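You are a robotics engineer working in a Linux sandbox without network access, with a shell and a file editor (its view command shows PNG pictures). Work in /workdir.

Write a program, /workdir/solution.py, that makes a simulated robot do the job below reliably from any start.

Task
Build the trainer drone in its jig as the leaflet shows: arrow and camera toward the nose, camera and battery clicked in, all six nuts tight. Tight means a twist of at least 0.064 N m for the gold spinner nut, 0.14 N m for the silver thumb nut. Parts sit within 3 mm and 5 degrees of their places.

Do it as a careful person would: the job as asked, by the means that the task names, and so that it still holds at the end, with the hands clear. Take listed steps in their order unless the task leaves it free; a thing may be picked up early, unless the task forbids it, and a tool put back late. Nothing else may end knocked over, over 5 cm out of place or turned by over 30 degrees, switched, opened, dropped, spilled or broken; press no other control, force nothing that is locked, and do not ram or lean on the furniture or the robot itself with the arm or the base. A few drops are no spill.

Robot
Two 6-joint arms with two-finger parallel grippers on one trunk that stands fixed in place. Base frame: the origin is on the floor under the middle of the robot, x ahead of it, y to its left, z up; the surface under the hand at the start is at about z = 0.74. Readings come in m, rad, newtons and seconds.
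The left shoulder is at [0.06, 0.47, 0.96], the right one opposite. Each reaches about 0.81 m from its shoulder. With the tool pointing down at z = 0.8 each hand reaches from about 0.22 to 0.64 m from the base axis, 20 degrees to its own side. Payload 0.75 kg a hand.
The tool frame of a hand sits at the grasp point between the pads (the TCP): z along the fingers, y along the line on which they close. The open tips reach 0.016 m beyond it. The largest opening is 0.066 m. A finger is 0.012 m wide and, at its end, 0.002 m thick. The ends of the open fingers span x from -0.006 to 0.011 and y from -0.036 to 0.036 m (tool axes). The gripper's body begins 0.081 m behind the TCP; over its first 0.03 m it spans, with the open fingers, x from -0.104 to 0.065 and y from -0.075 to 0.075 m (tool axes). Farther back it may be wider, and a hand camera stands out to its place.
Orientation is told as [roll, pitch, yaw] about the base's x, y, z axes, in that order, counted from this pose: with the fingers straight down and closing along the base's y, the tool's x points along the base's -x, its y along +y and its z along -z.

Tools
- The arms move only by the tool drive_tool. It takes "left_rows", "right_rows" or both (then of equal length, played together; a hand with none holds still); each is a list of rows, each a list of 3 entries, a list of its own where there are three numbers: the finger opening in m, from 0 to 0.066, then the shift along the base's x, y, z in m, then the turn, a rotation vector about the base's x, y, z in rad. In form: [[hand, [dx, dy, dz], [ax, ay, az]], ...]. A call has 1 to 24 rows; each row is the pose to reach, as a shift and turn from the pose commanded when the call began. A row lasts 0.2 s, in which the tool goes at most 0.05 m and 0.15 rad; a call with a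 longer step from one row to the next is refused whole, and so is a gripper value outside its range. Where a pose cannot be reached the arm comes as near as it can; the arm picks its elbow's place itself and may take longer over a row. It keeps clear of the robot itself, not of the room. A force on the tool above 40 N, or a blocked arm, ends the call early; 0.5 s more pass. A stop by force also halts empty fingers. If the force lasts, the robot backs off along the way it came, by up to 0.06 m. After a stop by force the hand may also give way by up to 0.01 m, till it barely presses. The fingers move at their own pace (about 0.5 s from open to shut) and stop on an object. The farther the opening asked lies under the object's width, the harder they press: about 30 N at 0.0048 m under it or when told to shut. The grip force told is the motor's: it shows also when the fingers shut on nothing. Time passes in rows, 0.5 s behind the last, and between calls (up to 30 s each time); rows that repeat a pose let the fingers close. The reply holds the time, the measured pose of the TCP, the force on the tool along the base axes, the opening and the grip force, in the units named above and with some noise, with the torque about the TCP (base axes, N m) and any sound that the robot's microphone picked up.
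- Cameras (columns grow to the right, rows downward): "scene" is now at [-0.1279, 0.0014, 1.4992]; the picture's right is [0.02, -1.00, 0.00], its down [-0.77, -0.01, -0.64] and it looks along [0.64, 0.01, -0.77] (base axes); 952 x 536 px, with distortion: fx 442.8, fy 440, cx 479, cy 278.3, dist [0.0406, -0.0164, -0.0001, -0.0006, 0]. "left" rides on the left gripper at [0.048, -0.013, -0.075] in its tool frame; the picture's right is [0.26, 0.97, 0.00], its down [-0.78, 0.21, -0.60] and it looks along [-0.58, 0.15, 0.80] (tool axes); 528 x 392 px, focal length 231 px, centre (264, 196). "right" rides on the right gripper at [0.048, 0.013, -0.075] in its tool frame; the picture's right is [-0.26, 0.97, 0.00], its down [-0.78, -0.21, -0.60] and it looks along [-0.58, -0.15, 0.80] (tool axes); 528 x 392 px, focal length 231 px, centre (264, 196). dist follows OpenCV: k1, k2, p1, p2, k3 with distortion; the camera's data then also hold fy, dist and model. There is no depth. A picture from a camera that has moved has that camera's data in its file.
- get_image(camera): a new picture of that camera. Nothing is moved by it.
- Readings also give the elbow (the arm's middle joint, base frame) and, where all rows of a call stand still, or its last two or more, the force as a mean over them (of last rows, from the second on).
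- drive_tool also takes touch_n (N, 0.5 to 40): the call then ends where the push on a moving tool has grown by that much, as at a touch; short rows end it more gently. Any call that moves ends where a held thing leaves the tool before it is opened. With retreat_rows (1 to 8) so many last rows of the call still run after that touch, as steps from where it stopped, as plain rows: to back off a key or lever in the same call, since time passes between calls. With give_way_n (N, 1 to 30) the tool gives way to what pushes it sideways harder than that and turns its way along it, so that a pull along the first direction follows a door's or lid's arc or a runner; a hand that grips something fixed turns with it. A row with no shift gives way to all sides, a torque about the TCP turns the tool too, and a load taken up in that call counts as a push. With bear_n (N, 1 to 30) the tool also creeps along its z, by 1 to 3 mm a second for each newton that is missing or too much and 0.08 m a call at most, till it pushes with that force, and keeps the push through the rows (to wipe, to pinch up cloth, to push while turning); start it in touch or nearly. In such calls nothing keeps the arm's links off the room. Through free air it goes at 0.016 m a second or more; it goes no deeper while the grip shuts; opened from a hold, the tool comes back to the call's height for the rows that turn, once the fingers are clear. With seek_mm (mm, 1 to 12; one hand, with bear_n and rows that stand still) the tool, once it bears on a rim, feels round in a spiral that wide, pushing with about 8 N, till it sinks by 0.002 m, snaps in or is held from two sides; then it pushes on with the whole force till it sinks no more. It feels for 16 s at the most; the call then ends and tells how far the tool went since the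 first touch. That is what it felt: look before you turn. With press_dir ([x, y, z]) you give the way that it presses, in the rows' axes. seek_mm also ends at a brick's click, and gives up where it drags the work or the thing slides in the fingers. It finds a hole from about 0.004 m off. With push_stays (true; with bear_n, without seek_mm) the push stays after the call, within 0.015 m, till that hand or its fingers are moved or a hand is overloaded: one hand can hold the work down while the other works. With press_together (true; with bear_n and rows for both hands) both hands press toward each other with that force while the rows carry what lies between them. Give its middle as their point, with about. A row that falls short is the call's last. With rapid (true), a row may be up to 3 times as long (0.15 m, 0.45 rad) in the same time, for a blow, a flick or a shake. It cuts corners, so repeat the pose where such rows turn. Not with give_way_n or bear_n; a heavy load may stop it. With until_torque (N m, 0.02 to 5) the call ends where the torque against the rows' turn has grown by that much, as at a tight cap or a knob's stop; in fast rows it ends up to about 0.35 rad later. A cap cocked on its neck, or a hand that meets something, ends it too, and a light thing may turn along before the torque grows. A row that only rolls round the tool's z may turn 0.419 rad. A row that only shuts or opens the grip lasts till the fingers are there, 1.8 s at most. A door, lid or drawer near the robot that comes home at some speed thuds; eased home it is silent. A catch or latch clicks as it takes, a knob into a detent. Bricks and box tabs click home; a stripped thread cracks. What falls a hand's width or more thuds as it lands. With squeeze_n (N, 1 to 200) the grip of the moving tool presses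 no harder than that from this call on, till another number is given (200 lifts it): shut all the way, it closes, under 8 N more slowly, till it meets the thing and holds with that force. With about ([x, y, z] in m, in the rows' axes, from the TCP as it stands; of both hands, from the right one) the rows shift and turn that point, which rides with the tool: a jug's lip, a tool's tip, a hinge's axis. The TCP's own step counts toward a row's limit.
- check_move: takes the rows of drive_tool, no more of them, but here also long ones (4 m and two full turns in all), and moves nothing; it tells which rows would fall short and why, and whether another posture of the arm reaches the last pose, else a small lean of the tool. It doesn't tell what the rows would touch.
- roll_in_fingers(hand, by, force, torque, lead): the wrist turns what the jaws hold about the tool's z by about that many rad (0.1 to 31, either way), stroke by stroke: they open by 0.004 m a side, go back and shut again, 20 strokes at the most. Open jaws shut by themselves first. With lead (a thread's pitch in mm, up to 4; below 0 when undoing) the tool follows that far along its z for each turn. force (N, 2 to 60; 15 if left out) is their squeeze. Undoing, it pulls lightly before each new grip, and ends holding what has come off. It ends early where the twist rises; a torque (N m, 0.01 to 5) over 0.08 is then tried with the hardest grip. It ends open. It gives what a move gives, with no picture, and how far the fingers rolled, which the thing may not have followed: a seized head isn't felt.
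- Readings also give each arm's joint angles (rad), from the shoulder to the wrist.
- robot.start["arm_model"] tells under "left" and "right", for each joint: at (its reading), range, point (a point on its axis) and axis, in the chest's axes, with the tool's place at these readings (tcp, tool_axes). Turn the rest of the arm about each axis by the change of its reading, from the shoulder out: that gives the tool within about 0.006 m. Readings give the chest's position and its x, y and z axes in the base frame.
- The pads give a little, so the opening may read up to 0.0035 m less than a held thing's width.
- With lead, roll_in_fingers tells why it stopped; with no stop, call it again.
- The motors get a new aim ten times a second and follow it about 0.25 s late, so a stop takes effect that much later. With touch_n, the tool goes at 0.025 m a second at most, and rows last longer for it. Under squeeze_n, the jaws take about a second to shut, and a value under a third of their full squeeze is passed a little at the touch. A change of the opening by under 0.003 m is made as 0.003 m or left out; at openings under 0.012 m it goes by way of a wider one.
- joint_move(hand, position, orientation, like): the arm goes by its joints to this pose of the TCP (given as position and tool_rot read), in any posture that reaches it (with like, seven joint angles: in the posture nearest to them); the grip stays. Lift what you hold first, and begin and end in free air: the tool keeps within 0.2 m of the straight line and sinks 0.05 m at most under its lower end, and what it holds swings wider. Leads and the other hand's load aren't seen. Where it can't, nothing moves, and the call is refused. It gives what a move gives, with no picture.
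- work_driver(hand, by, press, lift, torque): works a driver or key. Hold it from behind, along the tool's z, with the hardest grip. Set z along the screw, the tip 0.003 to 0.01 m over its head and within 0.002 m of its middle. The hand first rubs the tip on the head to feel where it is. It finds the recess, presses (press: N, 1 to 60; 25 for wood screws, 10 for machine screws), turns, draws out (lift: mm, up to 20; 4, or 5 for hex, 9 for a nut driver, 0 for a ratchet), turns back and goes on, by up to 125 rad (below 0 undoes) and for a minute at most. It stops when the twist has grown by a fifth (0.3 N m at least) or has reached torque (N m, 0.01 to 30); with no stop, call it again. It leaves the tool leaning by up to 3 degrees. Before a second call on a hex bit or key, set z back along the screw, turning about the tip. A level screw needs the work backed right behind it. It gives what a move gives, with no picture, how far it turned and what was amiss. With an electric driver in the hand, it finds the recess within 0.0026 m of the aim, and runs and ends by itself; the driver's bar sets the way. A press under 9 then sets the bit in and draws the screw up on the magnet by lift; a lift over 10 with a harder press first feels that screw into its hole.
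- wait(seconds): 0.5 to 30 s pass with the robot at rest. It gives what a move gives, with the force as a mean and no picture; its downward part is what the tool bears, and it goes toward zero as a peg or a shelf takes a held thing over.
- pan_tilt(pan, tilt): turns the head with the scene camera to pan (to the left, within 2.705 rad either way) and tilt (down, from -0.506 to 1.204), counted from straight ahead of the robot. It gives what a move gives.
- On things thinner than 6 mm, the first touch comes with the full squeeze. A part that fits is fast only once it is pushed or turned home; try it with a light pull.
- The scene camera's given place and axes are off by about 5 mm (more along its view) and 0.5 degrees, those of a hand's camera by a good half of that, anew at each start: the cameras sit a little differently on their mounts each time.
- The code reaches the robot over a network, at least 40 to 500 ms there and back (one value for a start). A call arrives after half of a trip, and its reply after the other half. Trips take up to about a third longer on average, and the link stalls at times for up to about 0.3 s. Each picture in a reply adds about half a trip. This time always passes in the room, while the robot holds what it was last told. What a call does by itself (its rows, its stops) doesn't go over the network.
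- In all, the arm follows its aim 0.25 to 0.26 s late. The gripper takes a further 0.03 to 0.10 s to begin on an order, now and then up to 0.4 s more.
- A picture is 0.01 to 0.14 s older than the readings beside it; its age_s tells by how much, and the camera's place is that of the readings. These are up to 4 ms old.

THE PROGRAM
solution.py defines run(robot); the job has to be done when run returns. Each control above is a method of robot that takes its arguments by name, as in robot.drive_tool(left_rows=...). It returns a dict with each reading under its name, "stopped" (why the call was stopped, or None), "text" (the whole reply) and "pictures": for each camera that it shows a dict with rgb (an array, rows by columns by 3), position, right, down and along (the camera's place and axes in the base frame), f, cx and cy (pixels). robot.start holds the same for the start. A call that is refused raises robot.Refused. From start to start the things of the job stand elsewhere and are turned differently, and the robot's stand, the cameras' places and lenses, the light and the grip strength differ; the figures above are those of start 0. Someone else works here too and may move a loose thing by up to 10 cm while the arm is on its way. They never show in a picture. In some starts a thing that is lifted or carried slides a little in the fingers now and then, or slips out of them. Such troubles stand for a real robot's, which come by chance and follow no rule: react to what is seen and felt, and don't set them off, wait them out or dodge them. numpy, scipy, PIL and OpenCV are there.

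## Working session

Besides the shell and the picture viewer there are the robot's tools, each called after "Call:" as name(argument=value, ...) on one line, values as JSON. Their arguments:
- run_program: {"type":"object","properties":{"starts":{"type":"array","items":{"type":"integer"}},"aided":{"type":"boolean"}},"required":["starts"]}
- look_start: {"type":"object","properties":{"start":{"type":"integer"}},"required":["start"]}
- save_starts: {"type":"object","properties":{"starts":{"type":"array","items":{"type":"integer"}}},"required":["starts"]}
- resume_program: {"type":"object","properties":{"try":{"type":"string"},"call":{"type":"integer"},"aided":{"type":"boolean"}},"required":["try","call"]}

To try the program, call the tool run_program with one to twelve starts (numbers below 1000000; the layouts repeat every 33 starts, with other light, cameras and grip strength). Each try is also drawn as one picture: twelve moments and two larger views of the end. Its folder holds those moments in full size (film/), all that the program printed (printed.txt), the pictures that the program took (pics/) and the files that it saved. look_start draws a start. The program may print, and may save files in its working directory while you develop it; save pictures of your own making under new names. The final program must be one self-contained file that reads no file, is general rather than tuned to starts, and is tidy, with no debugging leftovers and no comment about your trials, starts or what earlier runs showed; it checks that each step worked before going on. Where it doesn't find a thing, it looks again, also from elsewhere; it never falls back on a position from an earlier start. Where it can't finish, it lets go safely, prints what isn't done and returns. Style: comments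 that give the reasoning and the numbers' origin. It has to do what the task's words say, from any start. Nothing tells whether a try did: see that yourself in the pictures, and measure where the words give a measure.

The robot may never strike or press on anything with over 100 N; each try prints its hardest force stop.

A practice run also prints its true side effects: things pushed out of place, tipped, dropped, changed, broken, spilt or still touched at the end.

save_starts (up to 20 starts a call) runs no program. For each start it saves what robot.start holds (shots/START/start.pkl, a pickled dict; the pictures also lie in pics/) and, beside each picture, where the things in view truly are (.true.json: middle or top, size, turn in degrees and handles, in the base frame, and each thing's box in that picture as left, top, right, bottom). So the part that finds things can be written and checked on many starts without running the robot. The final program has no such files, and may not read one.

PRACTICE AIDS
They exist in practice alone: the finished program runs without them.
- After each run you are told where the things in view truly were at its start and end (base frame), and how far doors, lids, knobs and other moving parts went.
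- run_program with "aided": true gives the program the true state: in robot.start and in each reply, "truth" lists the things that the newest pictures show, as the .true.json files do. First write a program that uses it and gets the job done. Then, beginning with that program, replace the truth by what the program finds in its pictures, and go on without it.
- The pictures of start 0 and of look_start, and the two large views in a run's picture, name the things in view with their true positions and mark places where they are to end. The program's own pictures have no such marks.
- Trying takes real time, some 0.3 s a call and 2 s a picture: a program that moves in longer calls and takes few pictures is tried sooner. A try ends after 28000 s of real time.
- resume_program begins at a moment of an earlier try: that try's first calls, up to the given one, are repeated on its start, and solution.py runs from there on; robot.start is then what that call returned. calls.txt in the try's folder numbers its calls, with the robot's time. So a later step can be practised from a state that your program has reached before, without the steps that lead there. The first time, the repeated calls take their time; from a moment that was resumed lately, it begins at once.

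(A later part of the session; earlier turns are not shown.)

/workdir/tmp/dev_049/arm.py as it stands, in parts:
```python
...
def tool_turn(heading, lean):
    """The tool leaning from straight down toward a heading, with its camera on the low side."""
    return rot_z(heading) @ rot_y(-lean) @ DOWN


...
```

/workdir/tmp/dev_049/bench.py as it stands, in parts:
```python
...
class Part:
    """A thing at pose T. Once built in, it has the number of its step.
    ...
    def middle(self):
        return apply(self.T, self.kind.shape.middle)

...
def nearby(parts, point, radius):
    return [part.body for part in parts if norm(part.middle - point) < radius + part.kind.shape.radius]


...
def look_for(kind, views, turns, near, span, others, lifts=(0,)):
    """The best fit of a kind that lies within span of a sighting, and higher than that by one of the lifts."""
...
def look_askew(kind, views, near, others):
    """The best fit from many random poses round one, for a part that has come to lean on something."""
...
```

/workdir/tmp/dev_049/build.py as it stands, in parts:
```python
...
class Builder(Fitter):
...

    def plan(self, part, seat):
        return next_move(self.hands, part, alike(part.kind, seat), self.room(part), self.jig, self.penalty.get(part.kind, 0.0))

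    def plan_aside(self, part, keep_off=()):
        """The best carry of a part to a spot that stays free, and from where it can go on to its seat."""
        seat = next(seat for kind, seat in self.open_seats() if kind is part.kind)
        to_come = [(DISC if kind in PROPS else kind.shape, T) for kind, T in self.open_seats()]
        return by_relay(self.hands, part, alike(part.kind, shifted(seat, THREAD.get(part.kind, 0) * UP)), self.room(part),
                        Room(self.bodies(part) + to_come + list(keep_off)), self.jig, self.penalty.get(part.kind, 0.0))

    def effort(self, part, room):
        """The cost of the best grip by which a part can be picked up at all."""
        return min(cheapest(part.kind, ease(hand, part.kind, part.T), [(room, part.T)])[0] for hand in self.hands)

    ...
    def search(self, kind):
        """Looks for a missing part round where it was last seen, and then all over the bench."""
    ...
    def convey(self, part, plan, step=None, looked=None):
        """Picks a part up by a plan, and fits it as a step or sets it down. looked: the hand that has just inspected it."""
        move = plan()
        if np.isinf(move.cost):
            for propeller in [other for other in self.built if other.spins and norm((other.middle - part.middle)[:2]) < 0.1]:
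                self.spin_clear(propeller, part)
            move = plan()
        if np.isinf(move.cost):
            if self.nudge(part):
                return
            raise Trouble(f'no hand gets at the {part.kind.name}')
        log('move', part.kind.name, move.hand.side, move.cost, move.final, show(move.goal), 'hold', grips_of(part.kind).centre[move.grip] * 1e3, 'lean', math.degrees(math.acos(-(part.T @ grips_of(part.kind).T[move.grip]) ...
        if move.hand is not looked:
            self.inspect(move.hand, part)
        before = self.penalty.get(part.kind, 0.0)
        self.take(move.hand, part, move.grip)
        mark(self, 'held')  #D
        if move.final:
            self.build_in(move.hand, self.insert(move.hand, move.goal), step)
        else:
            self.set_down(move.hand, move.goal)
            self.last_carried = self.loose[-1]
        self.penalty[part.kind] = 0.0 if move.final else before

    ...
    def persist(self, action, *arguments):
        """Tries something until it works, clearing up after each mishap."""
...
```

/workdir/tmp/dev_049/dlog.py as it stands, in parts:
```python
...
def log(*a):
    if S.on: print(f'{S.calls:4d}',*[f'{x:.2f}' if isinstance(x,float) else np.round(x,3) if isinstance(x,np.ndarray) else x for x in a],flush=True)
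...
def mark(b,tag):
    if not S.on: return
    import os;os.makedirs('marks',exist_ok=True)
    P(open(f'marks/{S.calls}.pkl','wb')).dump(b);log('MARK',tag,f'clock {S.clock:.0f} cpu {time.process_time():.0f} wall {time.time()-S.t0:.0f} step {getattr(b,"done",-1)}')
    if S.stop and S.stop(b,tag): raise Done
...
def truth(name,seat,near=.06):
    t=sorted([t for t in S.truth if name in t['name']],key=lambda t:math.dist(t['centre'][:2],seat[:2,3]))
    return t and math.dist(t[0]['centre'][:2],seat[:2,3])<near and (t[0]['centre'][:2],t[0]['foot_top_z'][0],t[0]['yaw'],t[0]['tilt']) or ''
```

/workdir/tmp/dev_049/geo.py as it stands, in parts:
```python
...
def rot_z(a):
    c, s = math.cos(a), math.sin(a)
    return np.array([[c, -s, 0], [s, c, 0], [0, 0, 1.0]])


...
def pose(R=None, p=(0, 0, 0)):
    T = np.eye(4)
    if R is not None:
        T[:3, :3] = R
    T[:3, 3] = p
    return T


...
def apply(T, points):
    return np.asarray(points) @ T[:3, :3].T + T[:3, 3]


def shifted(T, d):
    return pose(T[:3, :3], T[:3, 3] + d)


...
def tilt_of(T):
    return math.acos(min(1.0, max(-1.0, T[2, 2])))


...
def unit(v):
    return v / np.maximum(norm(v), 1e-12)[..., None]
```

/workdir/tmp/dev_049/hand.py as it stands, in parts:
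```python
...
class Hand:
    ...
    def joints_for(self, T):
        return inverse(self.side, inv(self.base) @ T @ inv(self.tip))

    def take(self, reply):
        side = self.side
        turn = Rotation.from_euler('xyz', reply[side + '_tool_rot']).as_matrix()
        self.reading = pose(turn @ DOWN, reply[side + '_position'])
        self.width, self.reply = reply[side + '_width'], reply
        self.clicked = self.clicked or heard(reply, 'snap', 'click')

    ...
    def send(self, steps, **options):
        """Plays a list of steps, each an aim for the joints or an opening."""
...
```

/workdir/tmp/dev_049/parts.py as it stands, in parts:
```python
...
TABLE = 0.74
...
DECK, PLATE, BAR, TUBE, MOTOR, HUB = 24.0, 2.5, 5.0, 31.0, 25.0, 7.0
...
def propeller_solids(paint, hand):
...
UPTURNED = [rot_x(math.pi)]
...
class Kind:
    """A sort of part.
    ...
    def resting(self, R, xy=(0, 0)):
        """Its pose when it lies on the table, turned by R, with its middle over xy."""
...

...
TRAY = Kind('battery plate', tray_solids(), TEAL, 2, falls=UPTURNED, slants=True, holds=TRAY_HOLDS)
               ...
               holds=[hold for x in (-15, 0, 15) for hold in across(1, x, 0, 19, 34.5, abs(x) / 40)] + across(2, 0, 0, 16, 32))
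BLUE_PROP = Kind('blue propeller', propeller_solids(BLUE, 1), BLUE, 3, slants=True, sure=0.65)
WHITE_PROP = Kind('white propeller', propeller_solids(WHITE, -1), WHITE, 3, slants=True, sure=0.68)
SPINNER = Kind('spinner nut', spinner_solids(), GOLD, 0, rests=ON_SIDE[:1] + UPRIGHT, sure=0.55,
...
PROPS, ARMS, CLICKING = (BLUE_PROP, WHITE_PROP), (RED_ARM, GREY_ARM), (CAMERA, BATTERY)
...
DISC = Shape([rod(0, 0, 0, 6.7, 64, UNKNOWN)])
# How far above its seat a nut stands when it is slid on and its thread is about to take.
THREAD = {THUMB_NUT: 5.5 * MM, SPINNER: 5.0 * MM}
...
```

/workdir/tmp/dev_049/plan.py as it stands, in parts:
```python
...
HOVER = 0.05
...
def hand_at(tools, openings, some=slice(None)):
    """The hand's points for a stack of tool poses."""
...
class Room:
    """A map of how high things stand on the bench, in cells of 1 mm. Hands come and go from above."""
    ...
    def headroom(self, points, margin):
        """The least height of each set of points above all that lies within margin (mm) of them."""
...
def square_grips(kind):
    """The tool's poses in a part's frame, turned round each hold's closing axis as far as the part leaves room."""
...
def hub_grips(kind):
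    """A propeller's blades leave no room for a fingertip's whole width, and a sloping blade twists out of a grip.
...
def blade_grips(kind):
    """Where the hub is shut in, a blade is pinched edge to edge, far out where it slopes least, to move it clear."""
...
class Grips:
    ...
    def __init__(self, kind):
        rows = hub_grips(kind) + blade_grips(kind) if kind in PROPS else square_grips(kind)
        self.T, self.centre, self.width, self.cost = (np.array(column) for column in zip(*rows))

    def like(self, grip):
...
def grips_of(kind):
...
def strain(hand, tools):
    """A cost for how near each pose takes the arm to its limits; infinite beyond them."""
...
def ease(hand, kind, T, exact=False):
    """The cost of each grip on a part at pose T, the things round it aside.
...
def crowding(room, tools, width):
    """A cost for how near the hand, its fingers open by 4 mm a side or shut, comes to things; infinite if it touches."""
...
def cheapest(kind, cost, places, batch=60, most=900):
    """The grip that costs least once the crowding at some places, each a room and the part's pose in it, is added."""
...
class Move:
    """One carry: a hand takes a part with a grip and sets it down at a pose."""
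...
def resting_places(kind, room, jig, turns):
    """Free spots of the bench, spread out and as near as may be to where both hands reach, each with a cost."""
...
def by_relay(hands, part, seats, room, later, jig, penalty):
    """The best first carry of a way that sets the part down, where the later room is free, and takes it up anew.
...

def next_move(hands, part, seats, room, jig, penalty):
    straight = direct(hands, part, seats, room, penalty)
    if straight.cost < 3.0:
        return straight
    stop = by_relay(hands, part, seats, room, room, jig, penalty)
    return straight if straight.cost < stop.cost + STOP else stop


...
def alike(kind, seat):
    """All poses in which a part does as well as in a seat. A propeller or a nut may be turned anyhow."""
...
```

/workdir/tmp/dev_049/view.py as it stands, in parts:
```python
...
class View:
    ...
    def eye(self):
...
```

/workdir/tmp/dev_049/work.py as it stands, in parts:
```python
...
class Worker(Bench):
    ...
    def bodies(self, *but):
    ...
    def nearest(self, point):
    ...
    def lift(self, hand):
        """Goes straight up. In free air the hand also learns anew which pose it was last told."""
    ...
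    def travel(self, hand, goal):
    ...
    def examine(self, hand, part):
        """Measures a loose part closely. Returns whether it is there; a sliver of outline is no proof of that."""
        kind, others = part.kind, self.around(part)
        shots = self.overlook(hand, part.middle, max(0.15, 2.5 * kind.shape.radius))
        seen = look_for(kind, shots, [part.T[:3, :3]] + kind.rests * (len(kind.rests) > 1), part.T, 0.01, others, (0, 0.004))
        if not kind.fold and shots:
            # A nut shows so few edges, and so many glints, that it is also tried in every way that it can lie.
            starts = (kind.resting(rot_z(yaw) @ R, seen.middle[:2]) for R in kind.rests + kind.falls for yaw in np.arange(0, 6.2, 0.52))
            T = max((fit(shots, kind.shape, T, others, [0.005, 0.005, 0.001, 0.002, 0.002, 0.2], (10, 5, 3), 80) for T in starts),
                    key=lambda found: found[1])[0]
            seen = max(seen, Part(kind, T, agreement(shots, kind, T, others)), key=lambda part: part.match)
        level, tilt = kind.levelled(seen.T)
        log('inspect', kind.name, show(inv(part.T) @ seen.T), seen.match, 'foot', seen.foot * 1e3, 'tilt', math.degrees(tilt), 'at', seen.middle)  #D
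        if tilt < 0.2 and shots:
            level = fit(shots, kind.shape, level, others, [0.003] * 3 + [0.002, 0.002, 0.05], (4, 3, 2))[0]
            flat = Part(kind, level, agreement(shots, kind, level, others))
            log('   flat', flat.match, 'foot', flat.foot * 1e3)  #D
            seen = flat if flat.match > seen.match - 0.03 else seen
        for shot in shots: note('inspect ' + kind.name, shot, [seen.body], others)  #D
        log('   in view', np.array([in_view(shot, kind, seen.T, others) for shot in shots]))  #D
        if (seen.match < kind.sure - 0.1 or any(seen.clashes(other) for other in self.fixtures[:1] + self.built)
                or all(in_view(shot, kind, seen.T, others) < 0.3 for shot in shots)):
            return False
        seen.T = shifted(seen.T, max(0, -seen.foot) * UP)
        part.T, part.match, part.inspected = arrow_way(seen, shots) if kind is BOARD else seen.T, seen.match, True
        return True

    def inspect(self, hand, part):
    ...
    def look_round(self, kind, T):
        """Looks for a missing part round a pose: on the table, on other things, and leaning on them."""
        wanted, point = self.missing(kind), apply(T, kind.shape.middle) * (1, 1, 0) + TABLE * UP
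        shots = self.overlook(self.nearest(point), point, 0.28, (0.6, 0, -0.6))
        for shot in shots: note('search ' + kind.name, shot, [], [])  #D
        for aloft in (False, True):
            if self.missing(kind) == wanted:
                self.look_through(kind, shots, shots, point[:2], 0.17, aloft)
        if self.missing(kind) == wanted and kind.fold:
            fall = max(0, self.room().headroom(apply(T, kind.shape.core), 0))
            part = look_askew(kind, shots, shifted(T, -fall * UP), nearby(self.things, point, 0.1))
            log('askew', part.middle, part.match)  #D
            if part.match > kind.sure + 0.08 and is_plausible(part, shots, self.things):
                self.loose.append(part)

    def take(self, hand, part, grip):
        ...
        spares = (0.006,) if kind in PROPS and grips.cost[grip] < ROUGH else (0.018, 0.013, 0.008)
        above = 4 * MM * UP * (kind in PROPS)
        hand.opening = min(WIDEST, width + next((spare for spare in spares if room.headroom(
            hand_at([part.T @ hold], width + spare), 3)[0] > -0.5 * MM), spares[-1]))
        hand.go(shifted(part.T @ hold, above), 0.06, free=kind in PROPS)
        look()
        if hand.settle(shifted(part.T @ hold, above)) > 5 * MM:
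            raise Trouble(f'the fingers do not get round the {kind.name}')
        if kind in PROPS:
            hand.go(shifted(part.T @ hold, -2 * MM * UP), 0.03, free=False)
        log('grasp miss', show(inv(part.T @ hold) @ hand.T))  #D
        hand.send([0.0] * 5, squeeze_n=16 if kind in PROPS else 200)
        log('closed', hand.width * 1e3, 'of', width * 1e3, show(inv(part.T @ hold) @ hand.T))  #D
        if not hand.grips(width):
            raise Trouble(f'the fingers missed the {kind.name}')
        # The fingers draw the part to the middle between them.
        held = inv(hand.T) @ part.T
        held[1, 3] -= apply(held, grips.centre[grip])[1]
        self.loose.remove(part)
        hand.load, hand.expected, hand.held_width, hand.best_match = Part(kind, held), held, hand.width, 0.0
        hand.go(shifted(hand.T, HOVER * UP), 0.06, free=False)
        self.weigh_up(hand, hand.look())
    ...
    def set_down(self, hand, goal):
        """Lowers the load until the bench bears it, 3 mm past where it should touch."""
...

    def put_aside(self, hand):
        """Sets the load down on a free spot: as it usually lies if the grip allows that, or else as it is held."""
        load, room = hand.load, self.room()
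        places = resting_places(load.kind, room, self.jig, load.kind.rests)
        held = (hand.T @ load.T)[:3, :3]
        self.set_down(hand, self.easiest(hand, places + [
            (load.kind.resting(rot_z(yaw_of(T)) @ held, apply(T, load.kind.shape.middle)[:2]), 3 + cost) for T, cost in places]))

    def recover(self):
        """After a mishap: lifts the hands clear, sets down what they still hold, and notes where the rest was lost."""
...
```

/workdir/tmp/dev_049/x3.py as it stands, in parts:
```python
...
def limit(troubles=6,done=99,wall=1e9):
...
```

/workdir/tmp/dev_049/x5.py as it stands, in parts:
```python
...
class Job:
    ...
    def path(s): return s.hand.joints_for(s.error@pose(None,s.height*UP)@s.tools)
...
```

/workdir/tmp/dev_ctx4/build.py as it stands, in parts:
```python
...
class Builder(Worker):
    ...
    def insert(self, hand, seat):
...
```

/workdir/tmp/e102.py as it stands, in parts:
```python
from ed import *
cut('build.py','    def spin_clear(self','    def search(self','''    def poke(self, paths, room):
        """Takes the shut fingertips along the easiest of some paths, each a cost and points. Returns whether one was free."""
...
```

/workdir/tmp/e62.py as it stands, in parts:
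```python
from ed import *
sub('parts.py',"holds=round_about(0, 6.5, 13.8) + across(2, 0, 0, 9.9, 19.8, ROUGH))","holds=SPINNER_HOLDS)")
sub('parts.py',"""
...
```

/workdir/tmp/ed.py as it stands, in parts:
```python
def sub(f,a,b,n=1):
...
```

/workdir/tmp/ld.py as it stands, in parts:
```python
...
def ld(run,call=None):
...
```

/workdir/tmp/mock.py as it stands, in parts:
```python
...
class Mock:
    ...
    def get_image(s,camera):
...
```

```bash
cd /workdir; cat > tmp/t110.py <<'E'
import glob,re,sys
for b in sys.argv[1:]:
  for d in sorted(glob.glob(f'/workdir/runs/{b}_*')):
    try:L=open(d+'/out.txt').read().split('\n')
    except: continue
    cur=None;out=[]
    for i,l in enumerate(L):
        m=re.match(r'\s*(\d+) move (.*?) (left|right) (\S+) (\S+) \[(\S+) (\S+)',l)
        if m:
            cur=None
            if 'prop' in m.group(2) and m.group(5)=='True': cur=[f"{d[-12:-9]}/{d[-3:]} {m.group(1)} l{float(l.split('lean')[-1]):.0f}:"];out.append(cur)
        if cur is None: continue
        if ' peck ' in l: cur.append('p(%s)'%','.join('%.1f'%float(x) for x in l.split('[')[-1].split(']')[0].split()))
        if ' seen ' in l: cur.append('S(%s)'%','.join('%.1f'%float(x) for x in l.split('[')[-1].split(']')[0].split()))
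        if 'TROUBLE' in l: cur.append('!!'+('DROP' if 'left the tool' in l or 'slipped' in l else l.split('TROUBLE')[1][5:30]));cur=None
        elif ' down ' in l: cur.append('down'+l.split('down')[1]);cur=None
    for c in out:
        if any(11<float(x[2:-1].split(',')[2])<13.6 for x in c[1:] if x[1]=='('): print(' '.join(c))
E
python tmp/t110.py 049 042 041 | cut -c1-420
```

```text
049/133 1361 l24: p(1.4,-2.6,16.0) p(1.5,-2.5,15.6) p(0.5,-1.5,15.9) p(1.6,0.9,11.4) S(0.5,2.4,12.5) p(1.7,-0.3,17.2) p(1.2,-2.3,16.9) p(0.8,-0.8,17.1) p(2.3,0.7,15.4) S(1.3,1.4,15.9) p(0.8,-1.4,17.4) p(0.5,1.6,11.8) p(1.0,0.3,11.5) p(0.4,0.2,12.0) S(1.4,1.5,10.3) down [-2.8 -0.3 10.9 | -0.6 1.2 -0.6]
049/134 876 l40: p(1.6,-0.4,10.6) S(1.8,-0.6,11.4) down [-1.7 1.5 3.7 | 0.5 0.6 -0.3]
049/135 1084 l12: p(-0.1,-1.7,12.2) p(1.3,-2.0,11.8) p(1.8,-1.4,11.8) p(1.1,-1.1,12.0) !!white propeller has turne
049/138 978 l44: p(0.4,-0.7,11.4) S(2.0,-0.6,15.9) !!DROP
049/138 1228 l40: p(1.2,0.8,11.4) S(3.9,-1.9,13.1) !!DROP
049/139 960 l40: p(1.9,0.3,13.2) p(0.6,-0.3,9.3) S(-0.2,-0.6,10.8) down [-0.3 -0.3 0.5 | 1.1 6.9 -0.4]
049/139 1018 l20: p(2.0,0.3,11.8) p(2.0,0.8,11.8) p(2.0,0.5,11.7) p(2.4,0.7,11.2) S(-0.0,-0.3,11.9) p(3.4,-0.8,16.4) p(-1.0,-0.7,6.5) S(-0.5,-0.3,4.9) down [-0.5 -0.1 1.1 | 0.7 -0.7 0.6]
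049/139 1063 l24: p(2.0,-2.4,16.4) p(1.1,-2.6,15.7) p(0.6,-1.1,11.6) p(0.1,-2.0,9.4) S(-0.1,1.4,9.8) down [0.5 0.3 8.0 | 11.9 -4.9 -3.9]
049/140 1256 l28: p(-0.7,-1.6,12.4) p(-0.8,-1.7,12.4) p(-1.5,-0.6,10.6) S(-0.7,-1.1,11.1) down [-2.8 -0.7 3.6 | -6.9 2.4 0.6]
049/141 1135 l28: p(1.0,-0.8,18.2) p(1.3,0.0,11.1) S(2.8,-1.3,11.2) down [3.7 0.2 3.6 | 0.2 -7.6 3.1]
049/142 989 l24: p(-0.5,-1.7,16.1) p(-0.4,-1.8,15.6) p(-0.0,-0.1,11.6) p(-0.5,0.2,11.0) S(-1.0,0.7,10.6) down [-0.7 0.0 2.4 | 9.5 -1.6 -0.3]
049/143 1118 l44: p(2.0,-0.8,14.5) p(2.1,-0.6,14.5) p(0.8,0.4,14.4) p(0.2,-0.9,14.5) S(0.1,-1.3,12.3) p(0.5,2.4,7.3) S(1.8,2.1,10.8) down [-2.7 -0.4 0.0 | -4.0 0.5 -1.6]
049/143 1226 l16: p(2.0,-2.7,13.6) p(1.6,0.1,12.6) p(0.8,-0.4,11.9) p(0.2,0.7,9.8) S(1.4,2.7,11.9) p(1.4,2.2,9.3) S(1.4,1.8,9.2) down [-1.4 1.8 2.9 | -0.2 -0.2 1.0]
049/144 954 l16: p(0.7,-1.3,10.5) S(1.2,-1.5,11.9) !!DROP
042/123 1191 l28: p(1.5,-1.7,13.9) p(1.7,0.1,12.9) p(-0.3,-0.3,13.9) p(1.4,-0.9,13.8) S(1.7,-1.1,13.7) p(2.5,0.1,12.8) p(1.1,0.6,10.4) S(1.2,0.9,10.2) down [-2.3 -1.1 2.0 | -0.4 0.5 0.2]
042/126 1212 l40: p(1.7,-0.5,12.3) p(0.6,0.6,10.0) S(1.2,0.1,9.7) down [-1.0 0.5 2.3 | 0.3 0.2 0.0]
042/126 1313 l12: p(0.9,-3.0,16.0) p(2.6,-1.3,11.0) S(1.4,-0.6,11.4) down [-0.7 -1.5 0.7 | -0.5 0.4 0.3]
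042/127 1320 l36: p(2.0,-0.3,13.5) p(2.4,-1.7,13.7) p(1.0,0.1,8.5) S(0.2,1.1,8.1) down [-0.1 -1.7 0.5 | -1.0 0.1 0.8]
042/129 1153 l20: p(2.3,-0.8,12.4) p(1.1,-0.8,11.4) S(-1.4,1.3,10.8) down [0.5 -0.1 8.2 | -4.9 16.6 5.4]
042/129 1275 l36: p(2.4,1.3,16.7) p(1.4,2.0,16.6) p(2.1,1.4,16.8) p(1.7,2.3,16.6) S(1.5,2.0,17.1) p(3.1,1.6,16.5) p(2.4,0.3,16.5) p(0.6,-0.4,15.7) p(-0.1,-0.7,12.4) S(0.5,-0.8,12.9) p(0.7,2.4,17.3) p(1.9,2.4,17.3) p(2.6,4.0,17.2) p(1.2,2.4,17.2) S(-0.2,2.0,17.2) p(1.7,2.2,17.1) p(0.5,3.2,17.3) p(0.4,2.4,17.0) p(2.1,1.1,15.8) S(1.7,-0.4,15.7) p(2.8,0.7,16.4) p(1.6,-0.8,10.1) S(1.8,-0.5,10.3) down [0.5 1.8 2.7 | 0.1 0.
042/129 1396 l20: p(1.7,-3.0,14.3) p(1.4,-2.5,14.1) p(1.8,-3.4,14.0) p(1.6,-3.5,12.4) S(0.6,-0.2,13.7) p(1.6,-0.4,14.1) p(-0.4,0.5,13.3) p(1.8,0.1,14.0) p(-0.1,-0.1,13.6) S(-0.5,0.4,13.4) p(0.9,-2.8,14.1) p(3.2,-2.2,13.9) p(-0.2,-3.0,13.9) p(-0.2,-3.0,14.0) S(-0.4,-2.9,13.3) p(3.1,0.1,13.3) p(1.5,-0.3,13.1) p(-0.3,-2.2,13.4) p(-1.1,0.9,7.8) S(-0.5,0.6,8.7) down [-0.1 0.9 -0.4 | 0.2 0.0 -0.1]
042/132 1103 l20: p(3.2,0.5,17.2) p(1.0,1.5,9.0) S(1.3,1.5,11.6) p(-0.5,0.5,7.2) S(1.0,0.9,7.5) down [-2.0 -1.7 4.4 | -0.4 1.1 0.1]
041/109 1231 l18: p(2.3,1.1,13.7) p(1.0,0.1,11.1) S(-1.7,-1.1,13.0) p(-2.8,-2.9,16.0) p(-2.2,-3.1,15.1) S(-1.3,-1.9,15.2) p(-3.6,-3.6,8.2) S(-2.1,-1.6,8.7) down [2.2 3.0 3.8 | 1.7 -1.7 3.1]
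041/111 1070 l20: p(0.6,1.8,10.0) S(-0.1,0.0,11.8) p(3.8,1.2,18.7) p(4.4,2.2,18.6) p(1.5,2.1,17.5) S(0.9,1.4,15.5) p(-1.6,0.2,8.5) S(-1.3,0.6,6.5) down [-1.2 -0.5 0.8 | -0.7 -0.8 0.0]
041/111 1128 l20: p(1.4,-2.4,16.8) p(2.2,-4.2,16.3) p(0.9,-0.2,11.3) S(0.6,1.3,11.9) p(0.9,-0.3,8.1) S(1.2,1.7,7.4) down [-1.3 1.6 1.6 | 0.3 6.6 0.9]
041/112 1116 l12: p(-1.4,-3.5,11.2) S(-0.0,-0.1,14.1) p(0.4,-0.9,14.1) p(-0.8,0.7,6.9) S(-0.6,0.5,6.3) down [-0.1 0.1 3.3 | 1.5 2.4 -0.6]
041/116 1084 l20: p(1.2,-2.4,16.4) p(0.6,-0.5,13.3) p(0.1,0.7,11.5) p(-0.5,0.3,10.9) S(-0.4,1.2,12.5) p(1.1,1.1,6.9) S(0.4,0.6,5.6) down [0.6 0.5 1.4 | -0.2 -0.3 0.6]
041/119 826 l40: p(1.3,-0.6,13.5) p(-0.3,1.2,6.7) S(-1.2,1.7,7.6) down [-0.8 0.4 5.0 | -0.2 6.0 1.0]
041/119 933 l16: p(0.4,-1.1,11.8) p(0.8,-0.7,11.3) S(0.3,1.8,14.0) p(0.9,-1.5,15.9) p(0.2,0.9,7.9) S(-1.0,1.7,7.3) down [-0.3 1.0 4.1 | 6.0 0.9 1.1]
```

```bash
cd /workdir/tmp; cat ed.py; cat > e50.py <<'E'
from ed import *
sub('parts.py',"BLUE_PROP = Kind('blue propeller', propeller_solids(BLUE, 1), BLUE, 3, slants=True, sure=0.65)","BLUE_PROP = Kind('blue propeller', propeller_solids(BLUE, 1), BLUE, 3, falls=UPTURNED, slants=True, sure=0.65)")
sub('parts.py',"WHITE, 3, slants=True, sure=0.68)","WHITE, 3, falls=UPTURNED, slants=True, sure=0.68)")
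sub('parts.py',"# How far above its seat a nut stands","""# Upside down, with its blades pointing as before, a propeller looks the same but for their sweep of 3 mm.
FLIPPED = pose(UPTURNED[0], HUB * MM * UP)
# How far above its seat a nut stands""")
sub('plan.py',"""        rows = hub_grips(kind) + blade_grips(kind) if kind in PROPS else square_grips(kind)
""","""        rows = hub_grips(kind) + blade_grips(kind) if kind in PROPS else square_grips(kind)
        rows += [(FLIPPED @ T, apply(FLIPPED, centre), *rest) for T, centre, *rest in rows if kind in PROPS]
""")
sub('plan.py',"""def next_move(hands, part, seats, room, jig, penalty):
""",'''def has_to_topple(part):
    """Whether a part lies upside down and is too thin to be stood on its edge on the way to the right side."""
    return part.kind in (*PROPS, TRAY) and part.T[2, 2] < 0


def backed_off(tool):
    """The tool drawn back level by 70 mm, which takes the fingers from under a toppling part."""
    return shifted(tool, -0.07 * unit(tool[:3, 2] * (1, 1, 0)))


def by_toppling(hands, part, room, jig, penalty):
    """The best way to hold such a part with the tool nearly level, so that it leans toward its right side.

    The more it leans, and the nearer its lowest corner is to the table, the surer it is to end right side up.
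    """
    kind, grips, moves = part.kind, grips_of(part.kind), [Move(np.inf, None, None, None, False)]
    spots = np.unique([apply(T, kind.shape.middle)[:2].round(3) for T, _ in resting_places(kind, room, jig, kind.rests)], axis=0)
    for hand, lean in itertools.product(hands, np.radians((70, 78, 86, -70, -78, -86))):
        tool = pose(tool_turn(0, lean))
        held = tool @ np.linalg.inv(grips.T)
        lowest = (kind.shape.a @ held[:, 2, :3].T + held[:, 2, 3]).min(0)
        # In a posture so unlike those of its calibration, the hand keeps 15 mm off the table.
        height = -np.minimum(lowest, hand_at([tool], WIDEST)[0, :, 2].min() - 0.015)
        fall = 4 * np.maximum(0, 0.6 - held[:, 2, 2]) + 40 * (height + lowest)
        cost, grip = cheapest(kind, ease(hand, kind, part.T) + penalty + fall, [(room, part.T)])
        if grip is None or not len(spots):
            continue
        tools = np.array([pose(rot_z(heading), (*spot, TABLE + height[grip])) @ tool for spot in spots for heading in np.radians(range(0, 360, 15))])
        backs = np.array([backed_off(T) for T in tools])
        costs = cost + np.max([strain(hand, pose(None, lift * UP) @ T) for T in (tools, backs) for lift in (0, 2 * HOVER)], 0)
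        k = np.flatnonzero(np.isfinite(costs))
        for T in tools[k], backs[k]:
            # The wrist's joint is as low as the hand, and 45 mm thick round its middle.
            wrists = (T[:, :3, 3] - WRIST * T[:, :3, 2])[:, None]
            costs[k] += crowding(room, T, np.full(len(k), WIDEST)) + np.where(room.headroom(wrists, 50) > 0.055, 0, np.inf)
        moves.append(Move(costs.min(), hand, grip, tools[costs.argmin()] @ inv(grips.T[grip]), False))
    return min(moves, key=lambda move: move.cost)


def next_move(hands, part, seats, room, jig, penalty):
''')
sub('work.py',"""        if not kind.fold and shots:
""","""        if kind in PROPS:
            flipped = seen.T @ FLIPPED
            log('   sides', seen.match, look_for(kind, shots, [flipped[:3, :3]], flipped, 0.01, others, (0, 0.004)).match, seen.T[2, 2])  #D
            seen = max(seen, look_for(kind, shots, [flipped[:3, :3]], flipped, 0.01, others, (0, 0.004)), key=lambda part: part.match)
        if not kind.fold and shots:
""")
sub('work.py',"""            part = look_askew(kind, shots, shifted(T, -fall * UP), nearby(self.things, point, 0.1))
""","""            part = max((look_askew(kind, shots, shifted(near, -fall * UP), nearby(self.things, point, 0.1))
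                        for near in [T] + [T @ FLIPPED] * (kind in PROPS)), key=lambda part: part.match)
""")
sub('work.py',"""    def put_aside(self, hand):
""",'''    def topple(self, hand, goal):
        """Lets go of the load while it leans on its lower edge, and draws the fingers from under it."""
        load = hand.load
        self.travel(hand, goal @ inv(load.T))
        mark(self, 'topple')  #D
        hand.load, self.last_seen[load.kind] = None, load.kind.resting(np.eye(3), apply(goal, load.kind.shape.middle)[:2])
        hand.send([WIDEST] * 4)
        hand.go(backed_off(hand.T), 0.06, free=False)
        self.lift(hand)

    def put_aside(self, hand):
''')
sub('build.py',"""    def plan(self, part, seat):
        return next_move(""","""    def plan(self, part, seat):
        if has_to_topple(part):
            return self.plan_aside(part)
        return next_move(""")
sub('build.py',"""        return by_relay(self.hands, part, alike(part.kind, shifted(seat, THREAD.get(part.kind, 0) * UP)), self.room(part),
                        Room(self.bodies(part) + to_come + list(keep_off)), self.jig, self.penalty.get(part.kind, 0.0))
""","""        later, penalty = Room(self.bodies(part) + to_come + list(keep_off)), self.penalty.get(part.kind, 0.0)
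        if has_to_topple(part):
            return by_toppling(self.hands, part, self.room(part), self.jig, penalty)
        seats = alike(part.kind, shifted(seat, THREAD.get(part.kind, 0) * UP))
        return by_relay(self.hands, part, seats, self.room(part), later, self.jig, penalty)
""")
sub('build.py',"""        else:
            self.set_down(move.hand, move.goal)
""","""        elif has_to_topple(part):
            self.topple(move.hand, move.goal)
        else:
            self.set_down(move.hand, move.goal)
""")
E
python e50.py; cat > t111.py <<'E'
from ld import *
import time
b=ld('049_start144',1059)
print([ (p.kind.name,p.middle.round(3)) for p in b.loose], b.last_seen.keys(), [h.load and h.load.kind.name for h in b.hands])
for h in b.hands: h.load=None
rng=np.random.default_rng(0)
for xy in [(0.345,0.056),(0.3,0.2),(0.3,-0.2),(0.35,0.35),(0.5,0.3),(0.55,-0.35),(0.65,0.15),(0.68,-0.2),(0.7,0.0),(.28,0)]:
  for yaw in (0,0.7,1.4):
    p=Part(BLUE_PROP,BLUE_PROP.resting(rot_z(yaw)@UPTURNED[0],xy))
    room=b.room()
    if room.headroom(apply(p.T,p.kind.shape.a),0)<-.002: print(xy,'occupied');continue
    t=time.time();m=by_toppling(b.hands,p,room,b.jig,0.)
    if m.hand is None: print(xy,yaw,'none',b.effort(p,room));continue
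    g=grips_of(p.kind);tool=m.goal@g.T[m.grip];pick=p.T@g.T[m.grip]
    print(xy,yaw,m.hand.side,'%.2f'%m.cost,'tilt %.0f'%math.degrees(tilt_of(m.goal)),'drop %.0f'%(Part(p.kind,m.goal).foot*1e3),'at',m.goal[:3,3],'pick lean %.0f'%math.degrees(math.acos(-pick[2,2])),'q',m.hand.joints_for(pick).round(1),m.hand.joints_for(tool).round(1),'%.1fs'%(time.time()-t))
E
python t111.py
```

```text
def sub(f,a,b,n=1):
    f='/workdir/dev/'+f;s=open(f).read();assert s.count(a)>=1,(f,a);open(f,'w').write(s.replace(a,b) if n==0 else s.replace(a,b,n))
def cut(f,a,b,new):
    f='/workdir/dev/'+f;s=open(f).read();i=s.index(a);j=s.index(b,i);open(f,'w').write(s[:i]+new+s[j:])
[('spinner nut', array([0.328, 0.042, 0.747])), ('spinner nut', array([0.376, 0.19 , 0.747])), ('spinner nut', array([0.362, 0.134, 0.747])), ('spinner nut', array([0.45 , 0.08 , 0.747]))] dict_keys([]) [None, 'blue propeller']
(0.345, 0.056) occupied
(0.345, 0.056) occupied
(0.345, 0.056) occupied
(0.3, 0.2) 0 left 1.27 tilt 66 drop 5 at [0.334 0.259 0.8  ] pick lean 36 q [0.5 0.5 2.2 1.1 0.7 0.7] [ 0.1  0.8  1.9  1.1  1.5 -2.8] 1.2s
(0.3, 0.2) 0.7 left 1.39 tilt 70 drop 3 at [0.334 0.259 0.801] pick lean 32 q [0.7 0.7 1.6 0.3 1.3 0.4] [ 0.1  0.8  1.9  1.1  1.5 -2.8] 1.2s
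(0.3, 0.2) 1.4 left 1.27 tilt 66 drop 5 at [0.334 0.259 0.8  ] pick lean 36 q [ 1.   0.8  1.6 -0.3  1.4 -0.4] [ 0.1  0.8  1.9  1.1  1.5 -2.8] 1.3s
(0.3, -0.2) 0 right 1.27 tilt 66 drop 5 at [ 0.334 -0.239  0.8  ] pick lean 36 q [0.5 0.6 2.  0.9 0.9 0.7] [ 0.1  0.8  1.9  1.1  1.5 -2.8] 1.2s
(0.3, -0.2) 0.7 right 1.56 tilt 66 drop 4 at [ 0.334 -0.239  0.8  ] pick lean 36 q [ 1.1  0.7  1.7 -0.4  1.3 -0.5] [ 0.1  0.8  1.9  1.1  1.5 -2.8] 1.3s
(0.3, -0.2) 1.4 right 1.46 tilt 66 drop 5 at [ 0.334 -0.239  0.8  ] pick lean 36 q [0.6 0.5 2.4 1.7 0.5 0.6] [ 0.1  0.8  1.9  1.1  1.5 -2.8] 1.3s
(0.35, 0.35) 0 left 1.27 tilt 66 drop 5 at [0.334 0.259 0.8  ] pick lean 36 q [0.  0.5 2.2 0.8 0.9 0.6] [ 0.1  0.8  1.9  1.1  1.5 -2.8] 1.3s
(0.35, 0.35) 0.7 left 1.27 tilt 66 drop 5 at [0.334 0.259 0.8  ] pick lean 36 q [0.3 0.7 1.7 0.1 1.3 0.1] [ 0.1  0.8  1.9  1.1  1.5 -2.8] 1.3s
(0.35, 0.35) 1.4 left 1.27 tilt 66 drop 5 at [0.334 0.259 0.8  ] pick lean 36 q [0.2 0.7 1.9 0.4 1.2 0.4] [ 0.1  0.8  1.9  1.1  1.5 -2.8] 1.3s
(0.5, 0.3) occupied
(0.5, 0.3) occupied
(0.5, 0.3) occupied
(0.55, -0.35) occupied
(0.55, -0.35) occupied
(0.55, -0.35) occupied
(0.65, 0.15) 0 left 1.41 tilt 62 drop 6 at [0.333 0.259 0.8  ] pick lean 40 q [ 0.6  1.1  1.  -0.7  0.6 -2. ] [ 0.1  0.8  1.9  1.1  1.5 -2.8] 1.3s
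(0.65, 0.15) 0.7 left 2.13 tilt 66 drop 6 at [0.334 0.259 0.8  ] pick lean 36 q [0.4 1.1 0.8 0.6 0.8 2.1] [ 0.1  0.8  1.9  1.1  1.5 -2.8] 1.2s
(0.65, 0.15) 1.4 left 1.55 tilt 66 drop 4 at [0.334 0.259 0.8  ] pick lean 36 q [0.5 1.  1.1 0.3 0.4 2.8] [ 0.1  0.8  1.9  1.1  1.5 -2.8] 1.2s
(0.68, -0.2) occupied
(0.68, -0.2) occupied
(0.68, -0.2) occupied
(0.7, 0.0) occupied
(0.7, 0.0) occupied
(0.7, 0.0) occupied
(0.28, 0) 0 left 1.39 tilt 70 drop 3 at [0.334 0.259 0.801] pick lean 32 q [1.  0.7 1.7 0.9 0.6 1.5] [ 0.1  0.8  1.9  1.1  1.5 -2.8] 1.4s
(0.28, 0) occupied
(0.28, 0) 1.4 right 1.62 tilt 62 drop 8 at [ 0.333 -0.239  0.8  ] pick lean 40 q [1.  0.7 1.8 1.4 0.5 1.1] [ 0.1  0.8  1.9  1.1  1.5 -2.8] 1.5s
```

```bash
cd /workdir/tmp; cat > e51.py <<'E'
from ed import *
sub('plan.py',"def by_toppling(hands, part, room, jig, penalty):","def by_toppling(hands, part, room, later, jig, penalty):")
sub('plan.py',"""    spots = np.unique([apply(T, kind.shape.middle)[:2].round(3) for T, _ in resting_places(kind, room, jig, kind.rests)], axis=0)
""","""    spots = {tuple(apply(T, kind.shape.middle)[:2].round(3)): cost for T, cost in resting_places(kind, later, jig, kind.rests)}
    ways = [(pose(rot_z(heading), (*spot, TABLE)), cost) for spot, cost in spots.items() for heading in np.radians(range(0, 360, 15))]
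""")
sub('plan.py',"""        if grip is None or not len(spots):
            continue
        tools = np.array([pose(rot_z(heading), (*spot, TABLE + height[grip])) @ tool for spot in spots for heading in np.radians(range(0, 360, 15))])
        backs = np.array([backed_off(T) for T in tools])
        costs = cost + np.max([strain(hand, pose(None, lift * UP) @ T) for T in (tools, backs) for lift in (0, 2 * HOVER)], 0)
""","""        if grip is None or not ways:
            continue
        tools = np.array([T for T, _ in ways]) @ shifted(tool, height[grip] * UP)
        backs = np.array([backed_off(T) for T in tools])
        costs = (cost + np.array([risk for _, risk in ways])
                 + np.max([strain(hand, pose(None, lift * UP) @ T) for T in (tools, backs) for lift in (0, 2 * HOVER)], 0))
""")
sub('build.py',"by_toppling(self.hands, part, self.room(part), self.jig, penalty)","by_toppling(self.hands, part, self.room(part), later, self.jig, penalty)")
E
python e51.py; sed -i 's/by_toppling(b.hands,p,room,b.jig,0.)/by_toppling(b.hands,p,room,room,b.jig,0.)/' t111.py; python t111.py | grep -v occ | cut -c1-170 | head -8
cat > ../dev/x12.py <<'E'
from build import *
import dlog
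def flip(b,kind):
    """turn a prop upside down on purpose"""
    parts=[p for p in b.loose if p.kind is kind]
    def pl(p):
        q=Part(kind,p.T@FLIPPED);room=b.room(p)
        return by_toppling(b.hands,q,room,room,b.jig,0.)
    p=min(parts,key=lambda p:pl(p).cost);m=pl(p)
    log('FLIP plan',m.cost)
    if m.hand is None: return False
    b.inspect(m.hand,p);m=pl(p)
    g=grips_of(kind);n=len(g.T)//2;k=(m.grip+n)%(2*n)
    b.take(m.hand,p,k)
    goal=m.goal@g.T[m.grip]@m.hand.load.T
    b.topple(m.hand,goal);b.robot.get_image(camera='scene');log('FLIPPED',truth(kind.name.split()[0]+'',goal,.15))
    return True
def exp(b):
    for kind in (BLUE_PROP,WHITE_PROP):
        try:
            if not flip(b,kind): continue
        except Trouble as t:
            log('TROUBLE in flip',t);b.recover()
        def right():
            for _ in range(4):
                for lost in list(b.last_seen): b.search(lost)
                up=[p for p in b.loose if has_to_topple(p)]
                log('UPTURNED',[(p.kind.name,p.middle.round(3)) for p in up])
                if not up: return
                p=up[0];hand=b.plan_aside(p).hand or b.nearest(p.middle);b.inspect(hand,p)
                b.convey(p,lambda:b.plan_aside(p),None,hand);b.robot.get_image(camera='scene')
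        b.persist(right)
E
cat > ../solution.py <<'E'
import sys;sys.path.insert(0,'/workdir/dev')
import x3,x12
def run(robot): x3.run(robot,stop=x3.limit(5,99,22),then=x12.exp)
E
grep -n "propeller" ../runs/049_start144/truth.txt | head -1 | cut -c1-600
```

```text
[('spinner nut', array([0.328, 0.042, 0.747])), ('spinner nut', array([0.376, 0.19 , 0.747])), ('spinner nut', array([0.362, 0.134, 0.747])), ('spinner nut', array([0.45 
(0.3, 0.2) 0 left 1.49 tilt 66 drop 5 at [0.334 0.259 0.8  ] pick lean 36 q [0.5 0.5 2.2 1.1 0.7 0.7] [ 0.1  0.8  1.9  1.1  1.5 -2.8] 1.2s
(0.3, 0.2) 0.7 left 1.60 tilt 70 drop 3 at [0.334 0.259 0.801] pick lean 32 q [0.7 0.7 1.6 0.3 1.3 0.4] [ 0.1  0.8  1.9  1.1  1.5 -2.8] 1.1s
(0.3, 0.2) 1.4 left 1.49 tilt 66 drop 5 at [0.334 0.259 0.8  ] pick lean 36 q [ 1.   0.8  1.6 -0.3  1.4 -0.4] [ 0.1  0.8  1.9  1.1  1.5 -2.8] 1.3s
(0.3, -0.2) 0 right 1.27 tilt 66 drop 5 at [ 0.44  -0.287  0.8  ] pick lean 36 q [0.5 0.6 2.  0.9 0.9 0.7] [-0.1  0.8  1.9  1.4  1.4 -2.7] 1.3s
(0.3, -0.2) 0.7 right 1.56 tilt 66 drop 4 at [ 0.44  -0.287  0.8  ] pick lean 36 q [ 1.1  0.7  1.7 -0.4  1.3 -0.5] [-0.1  0.8  1.9  1.4  1.4 -2.7] 1.3s
(0.3, -0.2) 1.4 right 1.46 tilt 66 drop 5 at [ 0.44  -0.287  0.8  ] pick lean 36 q [0.6 0.5 2.4 1.7 0.5 0.6] [-0.1  0.8  1.9  1.4  1.4 -2.7] 1.3s
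(0.35, 0.35) 0 left 1.49 tilt 66 drop 5 at [0.334 0.259 0.8  ] pick lean 36 q [0.  0.5 2.2 0.8 0.9 0.6] [ 0.1  0.8  1.9  1.1  1.5 -2.8] 1.2s
1:1 bottom plate [0.409, -0.304, 0.767] z[0.74, 0.794] y87.0 t0; red motor arm [0.543, -0.582, 0.76] z[0.74, 0.781] y25.0 t0; red motor arm [0.387, -0.376, 0.76] z[0.74, 0.781] y-1.0 t0; grey motor arm [0.347, -0.432, 0.76] z[0.74, 0.781] y0.0 t0; grey motor arm [0.388, -0.529, 0.76] z[0.74, 0.781] y-13.0 t0; clamp plate [0.634, -0.179, 0.762] z[0.74, 0.783] y24.0 t8; autopilot board [0.469, 0.056, 0.748] z[0.74, 0.757] y45.0 t0; battery plate [0.667, -0.414, 0.745] z[0.74, 0.75] y-86.0 t0; white propeller [0.454, 0.277, 0.764] z[0.76, 0.767] y0.0 t0; blue propeller [0.586, 0.279, 0.764] z[0.7
```

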